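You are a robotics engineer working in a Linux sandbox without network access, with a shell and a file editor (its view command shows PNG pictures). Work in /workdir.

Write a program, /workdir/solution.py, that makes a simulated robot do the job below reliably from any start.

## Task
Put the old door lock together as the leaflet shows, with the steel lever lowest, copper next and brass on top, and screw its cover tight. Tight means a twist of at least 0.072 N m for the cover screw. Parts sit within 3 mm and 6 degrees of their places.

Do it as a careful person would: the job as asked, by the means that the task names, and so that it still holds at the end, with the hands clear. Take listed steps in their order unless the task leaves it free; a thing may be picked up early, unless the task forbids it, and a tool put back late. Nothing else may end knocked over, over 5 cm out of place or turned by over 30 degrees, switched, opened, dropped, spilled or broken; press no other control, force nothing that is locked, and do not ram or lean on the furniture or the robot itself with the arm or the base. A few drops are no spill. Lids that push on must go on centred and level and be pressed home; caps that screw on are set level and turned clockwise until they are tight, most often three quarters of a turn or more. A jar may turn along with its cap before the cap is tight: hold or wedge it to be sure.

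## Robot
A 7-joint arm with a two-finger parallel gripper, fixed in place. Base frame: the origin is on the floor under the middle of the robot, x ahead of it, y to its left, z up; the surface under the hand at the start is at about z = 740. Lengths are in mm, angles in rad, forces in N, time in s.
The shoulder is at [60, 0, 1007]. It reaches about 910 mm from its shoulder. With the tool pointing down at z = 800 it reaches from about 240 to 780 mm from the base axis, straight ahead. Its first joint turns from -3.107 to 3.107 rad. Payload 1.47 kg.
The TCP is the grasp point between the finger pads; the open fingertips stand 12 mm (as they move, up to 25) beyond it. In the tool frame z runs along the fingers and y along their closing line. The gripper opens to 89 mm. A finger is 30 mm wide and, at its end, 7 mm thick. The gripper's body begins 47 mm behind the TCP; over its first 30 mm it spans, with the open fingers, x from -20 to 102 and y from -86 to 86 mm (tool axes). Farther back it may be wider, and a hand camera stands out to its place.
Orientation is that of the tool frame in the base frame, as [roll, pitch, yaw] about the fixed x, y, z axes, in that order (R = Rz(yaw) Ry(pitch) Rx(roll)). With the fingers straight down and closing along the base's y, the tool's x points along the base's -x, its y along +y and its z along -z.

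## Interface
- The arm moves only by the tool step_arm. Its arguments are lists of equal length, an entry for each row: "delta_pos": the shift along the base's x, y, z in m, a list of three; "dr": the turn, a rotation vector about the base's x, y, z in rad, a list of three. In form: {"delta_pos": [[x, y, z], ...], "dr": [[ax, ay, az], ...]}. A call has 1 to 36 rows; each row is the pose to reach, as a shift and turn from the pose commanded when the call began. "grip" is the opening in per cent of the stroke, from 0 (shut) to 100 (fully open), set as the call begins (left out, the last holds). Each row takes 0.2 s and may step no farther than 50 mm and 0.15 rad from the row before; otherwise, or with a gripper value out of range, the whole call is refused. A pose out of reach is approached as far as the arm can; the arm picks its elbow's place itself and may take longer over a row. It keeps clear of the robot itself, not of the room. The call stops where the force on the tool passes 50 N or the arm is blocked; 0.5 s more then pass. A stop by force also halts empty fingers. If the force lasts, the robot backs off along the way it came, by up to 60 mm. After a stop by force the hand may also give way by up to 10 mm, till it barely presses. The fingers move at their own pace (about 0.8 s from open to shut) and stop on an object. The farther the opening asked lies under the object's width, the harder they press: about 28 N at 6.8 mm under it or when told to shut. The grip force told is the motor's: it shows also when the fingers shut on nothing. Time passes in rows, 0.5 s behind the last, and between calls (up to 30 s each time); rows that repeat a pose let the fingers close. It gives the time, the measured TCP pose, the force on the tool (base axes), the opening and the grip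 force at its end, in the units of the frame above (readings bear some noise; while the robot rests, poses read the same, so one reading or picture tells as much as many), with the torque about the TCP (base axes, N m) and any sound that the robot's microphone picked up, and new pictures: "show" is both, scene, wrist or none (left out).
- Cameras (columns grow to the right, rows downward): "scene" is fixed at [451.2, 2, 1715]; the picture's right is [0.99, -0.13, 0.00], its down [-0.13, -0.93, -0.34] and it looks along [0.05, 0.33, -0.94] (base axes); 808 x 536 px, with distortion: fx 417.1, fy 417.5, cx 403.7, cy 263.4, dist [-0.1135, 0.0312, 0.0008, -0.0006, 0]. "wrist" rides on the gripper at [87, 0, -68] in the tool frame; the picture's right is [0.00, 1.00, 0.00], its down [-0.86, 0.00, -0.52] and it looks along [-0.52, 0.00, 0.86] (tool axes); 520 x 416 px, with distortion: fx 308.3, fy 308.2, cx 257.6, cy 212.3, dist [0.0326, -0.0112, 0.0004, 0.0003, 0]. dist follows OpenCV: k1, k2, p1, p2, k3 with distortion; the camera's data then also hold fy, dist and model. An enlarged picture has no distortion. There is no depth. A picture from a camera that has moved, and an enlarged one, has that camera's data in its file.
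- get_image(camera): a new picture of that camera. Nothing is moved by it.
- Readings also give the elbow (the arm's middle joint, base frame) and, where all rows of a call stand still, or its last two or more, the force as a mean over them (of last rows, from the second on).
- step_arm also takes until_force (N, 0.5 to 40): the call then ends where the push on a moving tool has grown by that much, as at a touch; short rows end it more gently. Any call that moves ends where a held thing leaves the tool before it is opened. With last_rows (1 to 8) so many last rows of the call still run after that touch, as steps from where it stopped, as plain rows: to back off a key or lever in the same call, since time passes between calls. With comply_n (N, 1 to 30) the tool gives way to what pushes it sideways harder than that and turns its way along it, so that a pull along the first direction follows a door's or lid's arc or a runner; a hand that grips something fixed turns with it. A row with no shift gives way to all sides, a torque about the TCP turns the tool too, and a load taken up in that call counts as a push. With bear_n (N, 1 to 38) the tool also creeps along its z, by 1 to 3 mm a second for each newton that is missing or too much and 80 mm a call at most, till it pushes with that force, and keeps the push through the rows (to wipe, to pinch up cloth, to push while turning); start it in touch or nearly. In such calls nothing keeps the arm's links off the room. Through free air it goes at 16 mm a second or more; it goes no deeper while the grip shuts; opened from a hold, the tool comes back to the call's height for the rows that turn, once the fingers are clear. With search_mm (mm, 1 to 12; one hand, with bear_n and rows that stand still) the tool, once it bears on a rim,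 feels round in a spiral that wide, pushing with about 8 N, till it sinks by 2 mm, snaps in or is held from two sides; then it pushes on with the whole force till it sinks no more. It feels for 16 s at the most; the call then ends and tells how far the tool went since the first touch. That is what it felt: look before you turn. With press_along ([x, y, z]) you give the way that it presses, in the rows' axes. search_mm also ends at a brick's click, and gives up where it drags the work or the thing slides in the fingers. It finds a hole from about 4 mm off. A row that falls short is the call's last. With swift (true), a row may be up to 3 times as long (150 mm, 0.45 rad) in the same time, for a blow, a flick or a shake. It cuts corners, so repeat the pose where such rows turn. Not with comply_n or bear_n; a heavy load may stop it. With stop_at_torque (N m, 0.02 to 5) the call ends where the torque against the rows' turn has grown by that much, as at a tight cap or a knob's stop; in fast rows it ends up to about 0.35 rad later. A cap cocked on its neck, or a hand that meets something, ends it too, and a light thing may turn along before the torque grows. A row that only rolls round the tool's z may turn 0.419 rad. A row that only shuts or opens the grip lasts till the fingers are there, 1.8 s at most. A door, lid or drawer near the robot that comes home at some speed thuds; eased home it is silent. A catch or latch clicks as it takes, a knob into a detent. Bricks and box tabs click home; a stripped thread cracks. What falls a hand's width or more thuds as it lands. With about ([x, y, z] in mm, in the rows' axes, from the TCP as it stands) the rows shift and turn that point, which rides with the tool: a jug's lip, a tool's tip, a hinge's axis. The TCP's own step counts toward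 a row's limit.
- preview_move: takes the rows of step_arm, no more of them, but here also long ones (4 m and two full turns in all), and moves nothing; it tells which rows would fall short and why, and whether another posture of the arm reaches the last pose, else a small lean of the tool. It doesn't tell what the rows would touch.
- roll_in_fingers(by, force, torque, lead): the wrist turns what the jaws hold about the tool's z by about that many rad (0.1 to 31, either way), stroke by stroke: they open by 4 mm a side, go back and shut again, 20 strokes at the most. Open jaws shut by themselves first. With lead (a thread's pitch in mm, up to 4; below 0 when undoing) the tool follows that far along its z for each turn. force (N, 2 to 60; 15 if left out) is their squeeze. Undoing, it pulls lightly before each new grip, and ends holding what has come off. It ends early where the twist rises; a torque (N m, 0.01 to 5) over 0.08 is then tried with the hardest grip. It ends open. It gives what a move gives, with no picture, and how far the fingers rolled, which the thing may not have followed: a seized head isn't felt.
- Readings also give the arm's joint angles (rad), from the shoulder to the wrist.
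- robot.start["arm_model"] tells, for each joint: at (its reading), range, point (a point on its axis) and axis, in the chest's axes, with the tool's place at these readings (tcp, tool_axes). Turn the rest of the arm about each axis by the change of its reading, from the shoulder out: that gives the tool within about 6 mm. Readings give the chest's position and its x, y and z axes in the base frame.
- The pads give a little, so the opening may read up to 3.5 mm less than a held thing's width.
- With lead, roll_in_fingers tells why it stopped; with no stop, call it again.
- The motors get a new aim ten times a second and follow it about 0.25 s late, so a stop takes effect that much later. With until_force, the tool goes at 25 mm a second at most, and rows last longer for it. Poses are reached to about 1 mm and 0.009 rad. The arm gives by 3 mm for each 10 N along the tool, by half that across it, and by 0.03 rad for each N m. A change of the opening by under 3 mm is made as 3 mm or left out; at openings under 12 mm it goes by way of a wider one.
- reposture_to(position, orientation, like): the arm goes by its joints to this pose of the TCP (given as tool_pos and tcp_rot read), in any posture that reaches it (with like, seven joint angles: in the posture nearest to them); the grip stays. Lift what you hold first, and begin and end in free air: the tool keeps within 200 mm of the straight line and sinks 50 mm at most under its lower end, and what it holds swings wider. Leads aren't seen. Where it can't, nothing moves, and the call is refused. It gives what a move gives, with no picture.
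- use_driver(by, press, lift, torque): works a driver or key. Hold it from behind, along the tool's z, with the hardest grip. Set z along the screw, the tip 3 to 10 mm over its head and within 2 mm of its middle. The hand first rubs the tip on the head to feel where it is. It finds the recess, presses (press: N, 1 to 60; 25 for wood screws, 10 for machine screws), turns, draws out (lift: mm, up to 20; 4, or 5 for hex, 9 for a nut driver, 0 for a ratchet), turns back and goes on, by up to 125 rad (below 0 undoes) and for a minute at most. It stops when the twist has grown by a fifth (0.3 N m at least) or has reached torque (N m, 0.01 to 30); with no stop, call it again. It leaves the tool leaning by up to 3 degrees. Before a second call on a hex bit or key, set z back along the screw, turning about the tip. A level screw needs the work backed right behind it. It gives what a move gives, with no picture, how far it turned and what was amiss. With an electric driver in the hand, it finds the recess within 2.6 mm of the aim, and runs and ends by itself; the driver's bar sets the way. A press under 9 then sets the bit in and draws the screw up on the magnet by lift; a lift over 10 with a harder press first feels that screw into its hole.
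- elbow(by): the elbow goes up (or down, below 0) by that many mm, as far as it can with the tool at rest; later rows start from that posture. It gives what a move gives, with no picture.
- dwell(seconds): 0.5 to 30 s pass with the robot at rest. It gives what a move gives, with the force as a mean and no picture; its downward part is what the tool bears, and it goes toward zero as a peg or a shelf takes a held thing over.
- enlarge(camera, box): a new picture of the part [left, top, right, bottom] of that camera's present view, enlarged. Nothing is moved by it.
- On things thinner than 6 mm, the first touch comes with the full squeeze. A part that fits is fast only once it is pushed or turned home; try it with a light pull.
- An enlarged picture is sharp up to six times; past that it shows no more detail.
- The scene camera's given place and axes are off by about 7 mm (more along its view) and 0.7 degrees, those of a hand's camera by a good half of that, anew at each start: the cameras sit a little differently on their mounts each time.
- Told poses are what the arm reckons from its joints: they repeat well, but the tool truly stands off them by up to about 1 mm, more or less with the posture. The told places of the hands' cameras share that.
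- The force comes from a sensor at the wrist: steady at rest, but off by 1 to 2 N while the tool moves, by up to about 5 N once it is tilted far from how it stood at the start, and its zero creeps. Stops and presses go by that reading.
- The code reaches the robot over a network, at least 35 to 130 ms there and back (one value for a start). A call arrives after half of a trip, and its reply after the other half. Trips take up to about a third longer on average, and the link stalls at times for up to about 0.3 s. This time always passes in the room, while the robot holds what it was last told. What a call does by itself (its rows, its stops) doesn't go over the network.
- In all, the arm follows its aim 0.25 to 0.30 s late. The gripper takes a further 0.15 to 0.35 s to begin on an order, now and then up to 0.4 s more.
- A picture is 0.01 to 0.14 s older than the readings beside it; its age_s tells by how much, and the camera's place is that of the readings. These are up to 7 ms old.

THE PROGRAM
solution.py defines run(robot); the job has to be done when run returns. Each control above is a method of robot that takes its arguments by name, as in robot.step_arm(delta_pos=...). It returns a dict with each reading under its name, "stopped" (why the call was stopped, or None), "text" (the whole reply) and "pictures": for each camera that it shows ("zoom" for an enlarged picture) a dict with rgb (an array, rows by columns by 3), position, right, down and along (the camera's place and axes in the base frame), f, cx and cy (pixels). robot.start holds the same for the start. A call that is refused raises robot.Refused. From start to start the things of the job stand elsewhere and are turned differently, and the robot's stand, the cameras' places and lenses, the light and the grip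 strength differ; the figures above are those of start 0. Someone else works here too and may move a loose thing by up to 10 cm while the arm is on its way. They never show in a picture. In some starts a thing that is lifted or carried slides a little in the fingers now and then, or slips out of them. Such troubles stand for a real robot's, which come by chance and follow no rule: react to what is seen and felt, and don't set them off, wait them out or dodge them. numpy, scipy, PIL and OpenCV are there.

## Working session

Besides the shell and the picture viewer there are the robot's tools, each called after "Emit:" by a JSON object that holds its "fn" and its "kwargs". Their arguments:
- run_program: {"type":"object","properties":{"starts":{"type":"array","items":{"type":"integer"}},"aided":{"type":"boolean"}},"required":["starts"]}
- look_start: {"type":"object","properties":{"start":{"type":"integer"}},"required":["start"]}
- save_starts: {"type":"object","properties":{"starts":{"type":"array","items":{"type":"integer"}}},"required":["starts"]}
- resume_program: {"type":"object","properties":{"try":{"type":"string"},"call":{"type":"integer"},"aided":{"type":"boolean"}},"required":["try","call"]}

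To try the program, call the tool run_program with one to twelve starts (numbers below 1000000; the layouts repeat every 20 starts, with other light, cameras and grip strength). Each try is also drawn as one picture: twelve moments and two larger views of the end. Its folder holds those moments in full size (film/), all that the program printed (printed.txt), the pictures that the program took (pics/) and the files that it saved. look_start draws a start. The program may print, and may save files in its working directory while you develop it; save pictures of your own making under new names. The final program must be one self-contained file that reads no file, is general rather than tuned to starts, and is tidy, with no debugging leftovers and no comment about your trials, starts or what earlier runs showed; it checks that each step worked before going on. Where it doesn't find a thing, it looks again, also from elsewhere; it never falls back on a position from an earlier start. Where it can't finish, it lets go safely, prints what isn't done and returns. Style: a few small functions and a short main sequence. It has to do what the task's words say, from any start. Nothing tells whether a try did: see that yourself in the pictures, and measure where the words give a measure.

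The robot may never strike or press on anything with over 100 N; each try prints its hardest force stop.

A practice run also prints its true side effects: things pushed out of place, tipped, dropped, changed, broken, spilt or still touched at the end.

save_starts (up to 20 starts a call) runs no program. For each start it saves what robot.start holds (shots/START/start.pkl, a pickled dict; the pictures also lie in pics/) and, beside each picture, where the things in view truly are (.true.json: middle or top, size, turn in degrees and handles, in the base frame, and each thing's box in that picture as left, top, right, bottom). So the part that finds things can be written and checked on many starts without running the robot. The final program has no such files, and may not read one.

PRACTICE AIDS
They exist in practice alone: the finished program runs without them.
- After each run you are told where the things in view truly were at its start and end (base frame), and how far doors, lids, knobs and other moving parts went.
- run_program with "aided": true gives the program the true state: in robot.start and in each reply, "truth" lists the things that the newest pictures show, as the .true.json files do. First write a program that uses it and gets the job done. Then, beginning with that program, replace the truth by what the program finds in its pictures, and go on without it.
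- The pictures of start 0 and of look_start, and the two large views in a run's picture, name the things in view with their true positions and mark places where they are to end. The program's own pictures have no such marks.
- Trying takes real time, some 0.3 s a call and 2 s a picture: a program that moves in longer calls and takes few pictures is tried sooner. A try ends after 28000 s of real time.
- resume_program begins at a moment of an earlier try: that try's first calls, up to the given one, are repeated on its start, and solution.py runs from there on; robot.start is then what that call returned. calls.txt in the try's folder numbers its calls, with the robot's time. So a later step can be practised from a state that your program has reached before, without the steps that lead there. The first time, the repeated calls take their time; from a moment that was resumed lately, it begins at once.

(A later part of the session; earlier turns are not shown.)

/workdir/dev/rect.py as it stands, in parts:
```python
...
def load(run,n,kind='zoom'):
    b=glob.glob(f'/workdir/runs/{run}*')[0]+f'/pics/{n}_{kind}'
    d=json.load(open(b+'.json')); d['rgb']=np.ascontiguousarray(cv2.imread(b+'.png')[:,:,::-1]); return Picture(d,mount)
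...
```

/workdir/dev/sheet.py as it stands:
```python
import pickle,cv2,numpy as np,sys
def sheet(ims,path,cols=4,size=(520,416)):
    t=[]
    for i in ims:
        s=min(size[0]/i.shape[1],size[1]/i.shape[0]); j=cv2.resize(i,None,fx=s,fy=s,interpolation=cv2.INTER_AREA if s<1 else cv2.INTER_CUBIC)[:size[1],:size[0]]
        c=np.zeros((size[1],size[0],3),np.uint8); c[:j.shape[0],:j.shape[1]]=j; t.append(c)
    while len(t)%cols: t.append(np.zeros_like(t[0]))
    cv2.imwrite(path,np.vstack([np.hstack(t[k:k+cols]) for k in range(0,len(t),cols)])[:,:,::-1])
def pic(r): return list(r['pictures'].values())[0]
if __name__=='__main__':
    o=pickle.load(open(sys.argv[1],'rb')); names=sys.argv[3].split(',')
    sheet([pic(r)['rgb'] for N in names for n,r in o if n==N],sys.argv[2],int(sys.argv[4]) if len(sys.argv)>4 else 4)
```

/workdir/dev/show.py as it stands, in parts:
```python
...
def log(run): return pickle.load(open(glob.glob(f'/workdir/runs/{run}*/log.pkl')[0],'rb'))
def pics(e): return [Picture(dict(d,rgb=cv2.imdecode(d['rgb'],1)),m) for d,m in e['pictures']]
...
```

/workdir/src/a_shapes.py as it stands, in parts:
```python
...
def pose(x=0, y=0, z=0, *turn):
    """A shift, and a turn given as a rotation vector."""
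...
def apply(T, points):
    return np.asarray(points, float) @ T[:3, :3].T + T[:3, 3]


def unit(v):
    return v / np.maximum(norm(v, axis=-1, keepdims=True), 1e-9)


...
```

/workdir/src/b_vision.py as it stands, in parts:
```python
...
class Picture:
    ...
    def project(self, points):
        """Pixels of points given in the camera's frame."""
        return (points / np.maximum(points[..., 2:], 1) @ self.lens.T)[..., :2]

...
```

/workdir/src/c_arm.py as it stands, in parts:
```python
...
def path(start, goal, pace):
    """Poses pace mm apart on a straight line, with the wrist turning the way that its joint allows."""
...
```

```bash
cd /workdir; cut -c1-260 runs/013_start0/printed.txt
```

```text
z [-0.6   0.58 -0.54] x [-0.39  0.38  0.84] tips [358.21 262.14   1.89]
over 740.4 [366.6, 254.0, 887.1] 135.8 F [0.2, 0.1, 0.2] M [-0.04, -0.01, 0.06] w 42.5 0.1  [] [-0.14, 0.283, 0.414, 2.155, 0.724, 1.393, -2.466]
      [0] DRIVER fit 0.67 moved [ 0.14 -0.21  0.04] [ 0.   -0.25  0.03] 0.4s
      [1] DRIVER fit 0.66 moved [ 0.31 -0.33  0.28] [-0.   -0.15  0.01] 0.2s
lowered 0.7097398595034292 748.8 [367.7, 253.4, 769.2] 136.1 F [0.6, -0.3, 0.2] M [0.0, 0.02, 0.06] w 42.5 0.1  [] [-0.094, 0.574, 0.387, 2.145, 0.686, 1.141, -2.601]
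shut 751.2 [367.7, 253.4, 769.3] 136.1 F [0.3, -0.7, 0.6] M [0.01, 0.02, 0.05] w 33.6 27.5  [] [-0.094, 0.574, 0.387, 2.145, 0.686, 1.141, -2.601]
lifted 753.4 [367.5, 253.3, 808.9] 136.1 F [0.1, -0.6, -1.1] M [0.02, -0.01, -0.01] w 33.6 28.1  [] [-0.117, 0.468, 0.407, 2.164, 0.695, 1.216, -2.557]
      [2] DRIVER fit 0.70 moved [0.17 0.28 0.02] [-0.03 -0.68  0.33] 0.3s
held 0.7 [0.05 0.32 0.04] [ 0.3  -0.68 -0.14] 33.6
upright 760.3 [396.3, 410.4, 1014.7] 180.0 F [0.2, 0.2, -1.3] M [-0.01, 0.02, -0.01] w 33.6 28.2  [] [-0.08, -0.037, 1.103, 2.044, -0.529, 0.897, -1.824]
      [3] DRIVER fit 0.67 moved [0.33 0.65 0.75] [-0.13 -0.02 -0.15] 0.3s
held 0.67 [-0.66  0.65 -0.48] [-0.06 -0.02  0.18] 33.6
      [4] DRIVER fit 0.68 moved [-0.1   0.06  0.01] [-0.01  0.01 -0.15] 0.1s
      [5] SCREW fit 0.72 moved [-0.31  0.3  -0.02] [-0. -0. -0.] 0.0s
      [6] DRIVER fit 0.67 moved [0.08 0.09 0.02] [-0.   -0.05 -0.02] 0.2s
      [7] SCREW fit 0.74 moved [ 0.06 -0.08  0.01] [ 0. -0. -0.] 0.1s
    truth [('cover screw', -60.0, [409.0, 410.0, 774.0], 0), ('cross screwdriver', -170.0, [406.0, 409.0, 891.0], 86)]
touch -0.9632276375176616 778.1 [395.2, 410.0, 952.7] 180.0 F [0.3, -0.3, 0.5] M [-0.06, 0.06, 0.01] w 33.6 27.8 stopped in row 3: the force on the tool changed by as much a [] [-0.028, 0.115, 1.082, 2.121, -0.773, 0.84, -1.607]
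    truth [('cover screw', -60.0, [409.0, 410.0, 774.0], 0), ('cross screwdriver', -174.0, [405.0, 410.0, 885.0], 86)]
bear 780.5 [395.4, 410.8, 952.7] -180.0 F [-0.6, -1.5, 7.4] M [-0.27, 0.13, -0.02] w 33.6 27.8  [] [-0.021, 0.124, 1.08, 2.115, -0.782, 0.848, -1.602]
0 tip [ 1.05  0.06 -0.79] twist -0.02 781.7 [395.8, 411.7, 952.8] 176.0 F [-0.3, -1.1, 6.6] M [-0.24, 0.07, -0.02] w 33.6 27.5  [] [0.019, 0.164, 1.068, 2.075, -0.812, 0.922, -1.522]
    truth [('cover screw', -60.0, [409.0, 410.0, 774.0], 0), ('cross screwdriver', -175.0, [406.0, 410.0, 885.0], 86)]
1 tip [ 1.15  0.32 -0.85] twist -0.04 783.0 [395.5, 412.9, 952.7] 172.2 F [0.2, -1.2, 6.6] M [-0.29, 0.11, -0.04] w 33.6 27.6  [] [0.065, 0.201, 1.051, 2.04, -0.834, 0.991, -1.443]
    truth [('cover screw', -60.0, [409.0, 410.0, 774.0], 0), ('cross screwdriver', -178.0, [405.0, 411.0, 885.0], 86)]
2 tip [ 1.06  0.17 -0.91] twist 0.00 784.3 [396.3, 413.0, 952.7] 168.0 F [-0.3, -1.6, 6.8] M [-0.19, 0.08, 0.0] w 33.6 28.3  [] [0.103, 0.236, 1.031, 2.0, -0.843, 1.054, -1.374]
    truth [('cover screw', -60.0, [409.0, 410.0, 774.0], 0), ('cross screwdriver', 174.0, [406.0, 411.0, 885.0], 86)]
3 tip [ 1.41  0.51 -0.85] twist -0.02 785.6 [396.1, 414.7, 952.7] 164.2 F [-0.4, -1.6, 8.2] M [-0.29, 0.05, -0.02] w 33.6 27.7  [] [0.15, 0.272, 1.011, 1.96, -0.859, 1.124, -1.302]
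    truth [('cover screw', -60.0, [409.0, 410.0, 774.0], 0), ('cross screwdriver', 173.0, [405.0, 411.0, 885.0], 86)]
4 tip [ 1.35  0.31 -0.82] twist 0.00 786.9 [396.1, 415.8, 952.7] 160.2 F [-0.4, -1.9, 9.1] M [-0.27, 0.13, 0.0] w 33.6 27.8  [] [0.195, 0.309, 0.99, 1.916, -0.866, 1.189, -1.239]
    truth [('cover screw', -60.0, [409.0, 410.0, 774.0], 0), ('cross screwdriver', 171.0, [405.0, 412.0, 885.0], 87)]
5 tip [ 1.26  0.54 -0.85] twist -0.03 788.2 [396.6, 416.6, 952.7] 156.0 F [-0.1, -1.6, 6.8] M [-0.29, 0.14, -0.03] w 33.6 28.0  [] [0.237, 0.342, 0.969, 1.871, -0.866, 1.25, -1.176]
    truth [('cover screw', -60.0, [409.0, 410.0, 774.0], 0), ('cross screwdriver', 166.0, [405.0, 412.0, 885.0], 87)]
6 tip [ 1.18  0.16 -0.89] twist 0.03 789.5 [397.3, 416.7, 952.7] 152.1 F [-1.2, -1.5, 5.8] M [-0.13, 0.08, 0.03] w 33.6 28.0  [] [0.269, 0.372, 0.949, 1.829, -0.86, 1.299, -1.124]
    truth [('cover screw', -60.0, [409.0, 410.0, 774.0], 0), ('cross screwdriver', 159.0, [406.0, 412.0, 885.0], 86)]
7 tip [ 1.45  0.54 -0.9 ] twist -0.03 790.8 [398.1, 417.7, 952.7] 148.0 F [-0.2, -1.7, 7.2] M [-0.33, 0.15, -0.03] w 33.6 27.7  [] [0.307, 0.403, 0.927, 1.784, -0.857, 1.354, -1.066]
    truth [('cover screw', -60.0, [409.0, 410.0, 774.0], 0), ('cross screwdriver', 156.0, [406.0, 412.0, 885.0], 86)]
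8 tip [ 1.57  0.06 -0.91] twist -0.02 792.1 [397.6, 418.2, 952.6] 144.0 F [-0.2, -1.8, 6.7] M [-0.29, 0.11, -0.02] w 33.6 28.2  [] [0.342, 0.428, 0.908, 1.745, -0.853, 1.4, -1.009]
    truth [('cover screw', -60.0, [409.0, 410.0, 774.0], 0), ('cross screwdriver', 149.0, [406.0, 412.0, 885.0], 87)]
9 tip [ 1.69  0.49 -0.82] twist 0.00 793.4 [398.9, 420.2, 952.7] 140.4 F [-0.6, -1.7, 7.1] M [-0.27, 0.11, 0.0] w 33.6 27.8  [] [0.382, 0.466, 0.885, 1.686, -0.848, 1.459, -0.965]
    truth [('cover screw', -60.0, [409.0, 410.0, 774.0], 0), ('cross screwdriver', 153.0, [406.0, 413.0, 885.0], 87)]
10 tip [ 1.58  0.13 -0.68] twist 0.00 794.8 [399.4, 419.3, 952.9] 135.9 F [-0.7, -1.4, 6.7] M [-0.23, 0.11, 0.0] w 33.6 27.7  [] [0.405, 0.487, 0.866, 1.649, -0.834, 1.496, -0.908]
    truth [('cover screw', -60.0, [409.0, 410.0, 774.0], 0), ('cross screwdriver', 141.0, [406.0, 412.0, 885.0], 86)]
11 tip [ 1.42  0.47 -0.92] twist -0.01 796.1 [399.8, 421.4, 952.6] 132.4 F [-0.1, -1.4, 6.8] M [-0.25, 0.07, -0.01] w 33.6 27.5  [] [0.445, 0.524, 0.843, 1.59, -0.829, 1.552, -0.862]
    truth [('cover screw', -60.0, [409.0, 410.0, 774.0], 0), ('cross screwdriver', 144.0, [406.0, 413.0, 885.0], 87)]
12 tip [ 1.51  0.64 -0.55] twist -0.01 797.4 [400.9, 422.0, 953.0] 128.1 F [-0.5, -1.6, 6.6] M [-0.27, 0.15, -0.01] w 33.6 28.1  [] [0.473, 0.552, 0.822, 1.538, -0.813, 1.595, -0.812]
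    truth [('cover screw', -60.0, [409.0, 410.0, 774.0], 0), ('cross screwdriver', 139.0, [407.0, 413.0, 885.0], 87)]
13 tip [ 1.53  0.86 -1.15] twist -0.04 798.8 [402.0, 423.0, 952.4] 123.8 F [0.9, -0.2, 6.7] M [-0.28, -0.05, -0.04] w 33.1 27.9  [] [0.503, 0.583, 0.801, 1.478, -0.799, 1.642, -0.763]
    truth [('cover screw', -60.0, [409.0, 410.0, 774.0], 0), ('cross screwdriver', 135.0, [407.0, 414.0, 885.0], 87)]
14 tip [ 1.74  0.76 -1.19] twist -0.04 800.1 [401.7, 423.4, 952.3] 120.1 F [-0.5, -1.2, 8.3] M [-0.28, 0.16, -0.04] w 33.1 28.2  [] [0.525, 0.604, 0.785, 1.44, -0.789, 1.672, -0.714]
    truth [('cover screw', -60.0, [409.0, 410.0, 774.0], 0), ('cross screwdriver', 129.0, [407.0, 414.0, 885.0], 87)]
15 tip [ 1.96  0.84 -1.18] twist -0.11 801.4 [403.4, 423.0, 952.4] 116.3 F [-0.1, -0.6, 6.9] M [-0.22, 0.14, -0.11] w 33.1 27.5  [] [0.543, 0.628, 0.768, 1.393, -0.768, 1.705, -0.672]
    truth [('cover screw', -60.0, [409.0, 410.0, 774.0], 0), ('cross screwdriver', 127.0, [407.0, 414.0, 884.0], 87)]
16 tip [ 2.    0.86 -1.79] twist -0.02 802.7 [403.7, 424.5, 951.7] 112.2 F [-0.1, -0.7, 6.9] M [-0.31, 0.09, -0.02] w 33.1 27.7  [] [0.571, 0.66, 0.747, 1.335, -0.756, 1.745, -0.623]
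    truth [('cover screw', -60.0, [409.0, 410.0, 774.0], 0), ('cross screwdriver', 122.0, [407.0, 415.0, 884.0], 87)]
17 tip [ 1.92  0.77 -1.64] twist 0.02 804.0 [404.8, 424.2, 951.9] 108.0 F [-0.6, -0.7, 6.8] M [-0.19, 0.1, 0.02] w 33.1 27.7  [] [0.588, 0.684, 0.73, 1.285, -0.735, 1.778, -0.576]
    truth [('cover screw', -60.0, [409.0, 410.0, 774.0], 0), ('cross screwdriver', 117.0, [408.0, 414.0, 884.0], 87)]
18 tip [ 1.94  0.68 -1.77] twist 0.07 805.3 [406.2, 424.2, 951.8] 104.4 F [-0.3, -1.2, 6.5] M [-0.23, 0.14, 0.07] w 33.1 28.0  [] [0.604, 0.709, 0.714, 1.236, -0.716, 1.808, -0.536]
    truth [('cover screw', -60.0, [409.0, 410.0, 774.0], 0), ('cross screwdriver', 116.0, [408.0, 414.0, 884.0], 87)]
19 tip [ 2.24  0.87 -1.73] twist 0.06 806.5 [406.5, 423.6, 951.9] 100.4 F [0.0, -0.8, 7.3] M [-0.16, 0.17, 0.06] w 33.1 27.9  [] [0.613, 0.723, 0.7, 1.203, -0.695, 1.827, -0.485]
    truth [('cover screw', -64.0, [409.0, 410.0, 774.0], 0), ('cross screwdriver', 106.0, [408.0, 414.0, 884.0], 87)]
20 tip [ 2.27  1.03 -1.87] twist 0.15 807.8 [407.9, 424.9, 951.7] 96.3 F [0.2, -1.2, 6.5] M [-0.18, 0.04, 0.15] w 33.1 28.6  [] [0.639, 0.761, 0.679, 1.129, -0.677, 1.873, -0.443]
    truth [('cover screw', -68.0, [409.0, 410.0, 774.0], 0), ('cross screwdriver', 106.0, [408.0, 414.0, 884.0], 87)]
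21 tip [ 2.17  0.8  -1.88] twist 0.08 809.1 [408.3, 425.8, 951.6] 92.1 F [0.2, -1.2, 7.3] M [-0.23, 0.17, 0.08] w 33.1 27.7  [] [0.658, 0.789, 0.66, 1.07, -0.658, 1.908, -0.394]
    truth [('cover screw', -72.0, [409.0, 410.0, 774.0], 0), ('cross screwdriver', 100.0, [408.0, 415.0, 884.0], 87)]
22 tip [ 2.74  0.92 -1.81] twist 0.17 810.5 [409.6, 424.5, 951.8] 88.5 F [0.8, -1.0, 6.9] M [-0.14, 0.19, 0.17] w 33.1 27.4  [] [0.656, 0.799, 0.651, 1.044, -0.632, 1.918, -0.349]
    truth [('cover screw', -76.0, [409.0, 410.0, 774.0], 0), ('cross screwdriver', 96.0, [409.0, 414.0, 884.0], 87)]
23 tip [ 2.85  0.8  -1.71] twist 0.22 811.9 [410.9, 424.4, 951.9] 84.6 F [0.1, -0.4, 6.8] M [-0.19, 0.13, 0.22] w 33.1 27.5  [] [0.667, 0.826, 0.635, 0.991, -0.609, 1.946, -0.304]
    truth [('cover screw', -80.0, [409.0, 410.0, 774.0], 0), ('cross screwdriver', 93.0, [409.0, 414.0, 884.0], 87)]
24 tip [ 3.2   1.02 -1.65] twist 0.24 813.1 [411.0, 424.1, 952.0] 80.7 F [0.5, -0.6, 7.4] M [-0.15, 0.05, 0.24] w 33.1 27.8  [] [0.672, 0.84, 0.625, 0.96, -0.586, 1.962, -0.253]
    truth [('cover screw', -84.0, [409.0, 410.0, 774.0], 0), ('cross screwdriver', 84.0, [409.0, 414.0, 884.0], 87)]
25 tip [ 3.03  0.61 -1.92] twist 0.23 814.5 [411.8, 424.0, 951.7] 76.6 F [0.7, -0.8, 7.1] M [-0.14, 0.08, 0.23] w 33.1 27.1  [] [0.682, 0.866, 0.611, 0.906, -0.562, 1.99, -0.202]
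    truth [('cover screw', -88.0, [409.0, 410.0, 774.0], 0), ('cross screwdriver', 81.0, [409.0, 414.0, 884.0], 87)]
26 tip [ 3.15  1.02 -1.86] twist 0.33 815.8 [413.7, 423.7, 951.8] 72.6 F [0.1, -0.7, 5.1] M [-0.14, 0.03, 0.33] w 33.1 28.2  [] [0.684, 0.888, 0.6, 0.857, -0.536, 2.012, -0.159]
    truth [('cover screw', -92.0, [409.0, 410.0, 774.0], 0), ('cross screwdriver', 82.0, [410.0, 414.0, 884.0], 87)]
27 tip [ 3.    0.72 -1.69] twist 0.35 817.1 [414.1, 424.2, 951.9] 68.8 F [0.6, -1.0, 7.1] M [-0.24, 0.07, 0.35] w 33.1 27.3  [] [0.698, 0.918, 0.585, 0.794, -0.517, 2.044, -0.112]
    truth [('cover screw', -95.0, [409.0, 410.0, 774.0], 0), ('cross screwdriver', 75.0, [410.0, 415.0, 884.0], 87)]
28 tip [ 3.12  0.62 -1.72] twist 0.37 818.4 [414.3, 423.7, 951.9] 64.5 F [1.1, -1.7, 7.6] M [-0.19, -0.05, 0.37] w 33.1 27.9  [] [0.693, 0.927, 0.576, 0.775, -0.487, 2.051, -0.049]
    truth [('cover screw', -100.0, [409.0, 410.0, 774.0], 0), ('cross screwdriver', 65.0, [410.0, 414.0, 884.0], 87)]
29 tip [ 3.3   0.16 -1.75] twist 0.42 819.6 [416.3, 423.6, 951.8] 60.8 F [1.4, -1.5, 7.9] M [-0.26, 0.08, 0.42] w 33.1 27.2  [] [0.703, 0.96, 0.564, 0.707, -0.464, 2.082, -0.005]
    truth [('cover screw', -103.0, [409.0, 410.0, 774.0], 0), ('cross screwdriver', 66.0, [411.0, 415.0, 884.0], 87)]
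30 tip [ 3.5   0.15 -1.82] twist 0.47 820.9 [416.3, 422.7, 951.8] 56.9 F [0.7, -0.6, 7.8] M [-0.27, 0.09, 0.47] w 33.1 27.3  [] [0.688, 0.956, 0.562, 0.714, -0.433, 2.075, 0.056]
    truth [('cover screw', -107.0, [409.0, 410.0, 774.0], 0), ('cross screwdriver', 61.0, [411.0, 414.0, 884.0], 87)]
31 tip [ 3.59  0.11 -1.92] twist 0.54 822.2 [417.5, 422.1, 951.7] 52.6 F [1.0, -1.4, 8.1] M [-0.27, -0.01, 0.54] w 33.1 27.2  [] [0.679, 0.965, 0.557, 0.695, -0.401, 2.08, 0.117]
    truth [('cover screw', -111.0, [409.0, 410.0, 774.0], 0), ('cross screwdriver', 55.0, [411.0, 414.0, 884.0], 87)]
off 824.3 [416.7, 422.8, 978.3] 51.8 F [0.5, 0.0, -0.9] M [0.02, 0.05, -0.01] w 33.1 28.0  [] [0.787, 1.051, 0.424, 0.41, -0.344, 2.227, 0.059]
      [8] DRIVER fit 0.71 moved [-1.1   1.17  0.6 ] [-0.05 -0.9   0.04] 0.3s
held 0.71 [-0.09 -1.59 -0.65] [ 0.07 -0.9   0.02] 33.1
```

```bash
cd /workdir; python3 - <<'EOF'
import re,numpy as np,json,glob
import matplotlib; matplotlib.use('Agg'); import matplotlib.pyplot as plt
EOF
python3 - <<'EOF'
import re,numpy as np,json,glob,cv2
tiles=[]
for s in range(20):
    T={}
    for c in ('scene','wrist'):
        t=json.load(open(f'/workdir/shots/{s}/pics/000_{c}.true.json'))
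        for x in (t if isinstance(t,list) else t['things']): T[x['name']+(str(x['centre']) if x['name'] in('end post','acorn finial') else '')]=x
    yaw=T['door key']['yaw']; a=np.radians(yaw); R=np.array([[np.cos(a),np.sin(a)],[-np.sin(a),np.cos(a)]])
    im=np.full((330,500,3),255,np.uint8); P=lambda p:(int(250+p[0]*.5),int(220-p[1]*.5))
    def rect(c,sz,y,col):
        b=np.radians(y); Q=np.array([[np.cos(b),-np.sin(b)],[np.sin(b),np.cos(b)]])
        cv2.polylines(im,[np.array([P(c+Q@(np.array(k)*sz[:2]/2)) for k in((1,1),(1,-1),(-1,-1),(-1,1))])],True,col,1)
    rect(np.zeros(2),np.array([190,156]),0,(0,0,0)); rect(np.array([233,40]),np.array([200,50]),0,(0,100,200))
    for n,x in T.items():
        c=R@np.array(x['centre'][:2])-[34.5,570]
        rect(c,np.array(x['size']),x['yaw']-yaw,(0,0,255) if 'leaf' in n else (200,0,0))
        if 'leaf' in n: print(s,n,c.round(),x['size'],x['yaw']-yaw, x['centre'][2])
    cv2.putText(im,str(s),(5,20),0,.7,(0,0,0),2); tiles.append(im)
cv2.imwrite('/workdir/pics/a.png',np.vstack([np.hstack(tiles[i:i+4]) for i in range(0,20,4)]))
EOF
```

```text
4 leaflet [-73. 266.] [420.0, 193.0, 265.0] 0.0 873.0
7 leaflet [-50. 284.] [420.0, 193.0, 265.0] 5.0 873.0
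11 leaflet [-19. 291.] [420.0, 193.0, 265.0] -4.0 873.0
16 leaflet [ 45. 319.] [420.0, 193.0, 265.0] -2.0 873.0
18 leaflet [-57. 315.] [420.0, 193.0, 265.0] -6.0 873.0Traceback (most recent call last):
  File "<stdin>", line 2, in <module>
ModuleNotFoundError: No module named 'matplotlib'
```

View /workdir/pics/a.png

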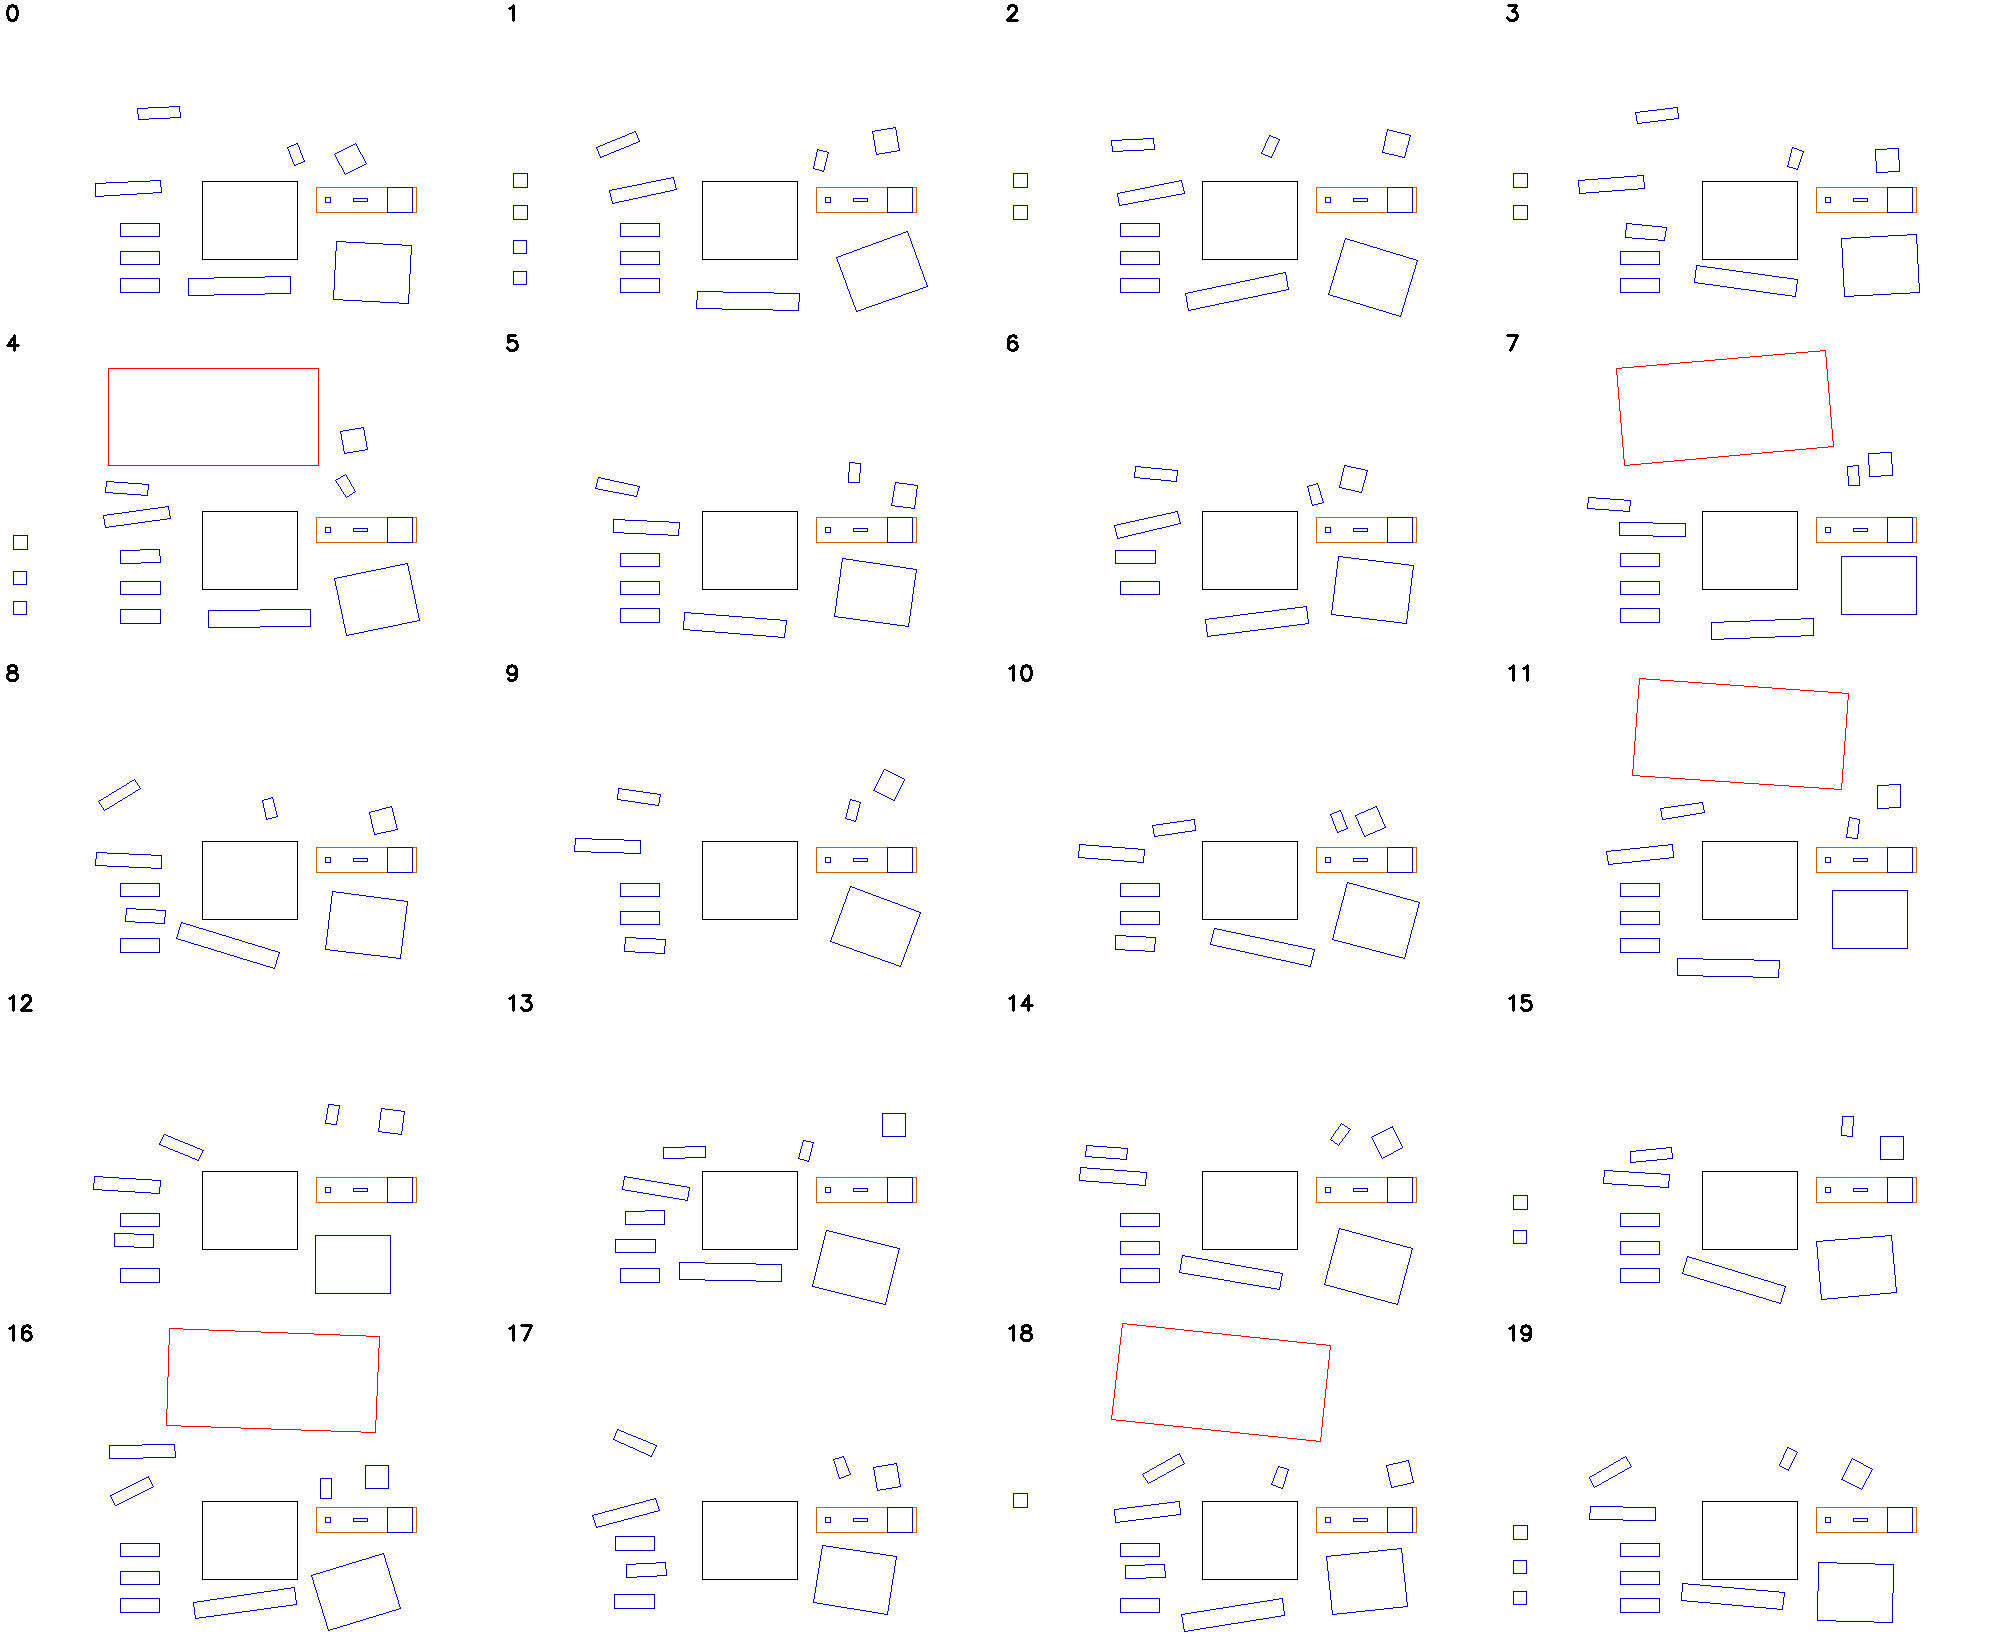

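```bash
cd /workdir; cat > dev/rings.py <<'EOF'
import sys; sys.argv=sys.argv[:1]; sys.path.insert(0,'/workdir/dev')
from show import *
L=log('008')
def heat(p,T,ds,zs,arc):
    a=np.radians(np.arange(0,360,2.)); H=np.zeros((len(zs),len(ds)))
    eye=apply(inv(T),p.camera[:3,3]); a=a[arc(np.cos(a-np.arctan2(eye[1],eye[0])))]
    for i,z in enumerate(zs):
        for j,d in enumerate(ds):
            P=np.c_[np.cos(a)*d/2,np.sin(a)*d/2,np.full(len(a),z)]; Q=np.c_[np.cos(a+.01)*d/2,np.sin(a+.01)*d/2,np.full(len(a),z)]
            u=p.project(apply(inv(p.camera)@T,P)); t=unit(p.project(apply(inv(p.camera)@T,Q))-u); n=t[:,::-1]*[1,-1]
            gx,gy=(cv2.remap(s,np.float32(u[None]),None,cv2.INTER_LINEAR)[0] for s in p.slopes)
            s=norm(gx*n[:,:1]+gy*n[:,1:],axis=1); H[i,j]=(s*s/(s*s+(2*p.grain)**2)).mean()
    return H
ds=np.arange(20,49,.1); zs=np.arange(-2,13,.1); ims=[]
for n,T in (88,None),(87,None),(92,None):
    e=L[n]; p=pics(e)[0]; T=e['R'].copy()
    if n<90: T=pose(656,323,740.1); T[:2,3]=L[88]['R'][:2,3]; eye=p.camera[:3,3]; T[:2,3]+= (T[:2,3]-eye[:2])/(eye[2]-T[2,3])*(L[88]['R'][2,3]-740.1)*0
    print(n,e['R'][:3,3],apply(inv(T),p.camera[:3,3]))
    H=heat(p,T,ds,zs,lambda c:c>-2)
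    pk=np.argwhere((H==cv2.dilate(H,np.ones((9,9))))&(H>.4)); print([(round(ds[j],1),round(zs[i],1),round(H[i,j],2)) for i,j in pk])
    ims.append(cv2.resize(cv2.applyColorMap(np.uint8(H[::-1]*255),cv2.COLORMAP_JET),None,fx=3,fy=3))
cv2.imwrite('/workdir/pics/b.png',np.vstack(ims))
EOF
python3 dev/rings.py; python3 dev/show.py 008 "87,88,89,92" 2
```

```text
88 [655.22 323.66 741.92] [-30.84 -74.69 122.79]
[(np.float64(26.0), np.float64(-0.6), np.float64(0.41)), (np.float64(22.4), np.float64(2.1), np.float64(0.5)), (np.float64(32.6), np.float64(5.5), np.float64(0.48)), (np.float64(46.0), np.float64(7.8), np.float64(0.87)), (np.float64(27.3), np.float64(8.7), np.float64(0.41)), (np.float64(36.0), np.float64(8.9), np.float64(0.66)), (np.float64(41.9), np.float64(9.4), np.float64(0.76)), (np.float64(23.0), np.float64(11.6), np.float64(0.95)), (np.float64(38.8), np.float64(11.9), np.float64(0.41))]
87 [655.4  323.67 741.21] [-29.74 -74.19 145.79]
[(np.float64(26.7), np.float64(-2.0), np.float64(0.45)), (np.float64(39.4), np.float64(-1.6), np.float64(0.4)), (np.float64(23.6), np.float64(0.5), np.float64(0.51)), (np.float64(46.5), np.float64(0.7), np.float64(0.4)), (np.float64(22.6), np.float64(1.5), np.float64(0.53)), (np.float64(43.2), np.float64(3.0), np.float64(0.42)), (np.float64(32.4), np.float64(3.7), np.float64(0.5)), (np.float64(28.8), np.float64(6.3), np.float64(0.46)), (np.float64(27.5), np.float64(7.3), np.float64(0.49)), (np.float64(46.1), np.float64(7.3), np.float64(0.88)), (np.float64(36.1), np.float64(8.2), np.float64(0.66)), (np.float64(42.0), np.float64(8.8), np.float64(0.7)), (np.float64(25.1), np.float64(9.1), np.float64(0.5)), (np.float64(42.5), np.float64(9.8), np.float64(0.64)), (np.float64(23.1), np.float64(11.1), np.float64(0.95)), (np.float64(38.8),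 np.float64(12.1), np.float64(0.42))]
92 [470.84 377.85 782.62] [  6.65  83.05 137.87]
[(np.float64(39.2), np.float64(-1.8), np.float64(0.42)), (np.float64(28.3), np.float64(-0.8), np.float64(0.43)), (np.float64(34.6), np.float64(-0.4), np.float64(0.43)), (np.float64(46.5), np.float64(-0.3), np.float64(0.46)), (np.float64(31.2), np.float64(2.1), np.float64(0.54)), (np.float64(42.8), np.float64(2.2), np.float64(0.43)), (np.float64(48.9), np.float64(2.8), np.float64(0.41)), (np.float64(32.0), np.float64(3.0), np.float64(0.51)), (np.float64(27.5), np.float64(4.5), np.float64(0.57)), (np.float64(28.3), np.float64(5.6), np.float64(0.55)), (np.float64(35.0), np.float64(5.9), np.float64(0.42)), (np.float64(45.9), np.float64(6.0), np.float64(0.87)), (np.float64(27.5), np.float64(6.2), np.float64(0.55)), (np.float64(35.8), np.float64(7.1), np.float64(0.74)), (np.float64(41.8), np.float64(7.6), np.float64(0.86)), (np.float64(21.9), np.float64(8.6), np.float64(0.82)), (np.float64(31.1), np.float64(8.7), np.float64(0.43)), (np.float64(30.3), np.float64(9.3), np.float64(0.42)), (np.float64(22.9), np.float64(9.7), np.float64(0.98)), (np.float64(32.1), np.float64(9.7), np.float64(0.44)), (np.float64(20.3), np.float64(9.8), np.float64(0.74)), (np.float64(38.5), np.float64(10.1), np.float64(0.41)), (np.float64(31.3), np.float64(10.2), np.float64(0.45)), (np.float64(37.7), np.float64(10.5), np.float64(0.4)), (np.float64(21.2), np.float64(11.3), np.float64(0.72)), (np.float64(28.9), np.float64(11.7), np.float64(0.41)), (np.float64(25.1), np.float64(12.8), np.float64(0.41)), (np.float64(33.9), np.float64(12.9), np.float64(0.4))]
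```

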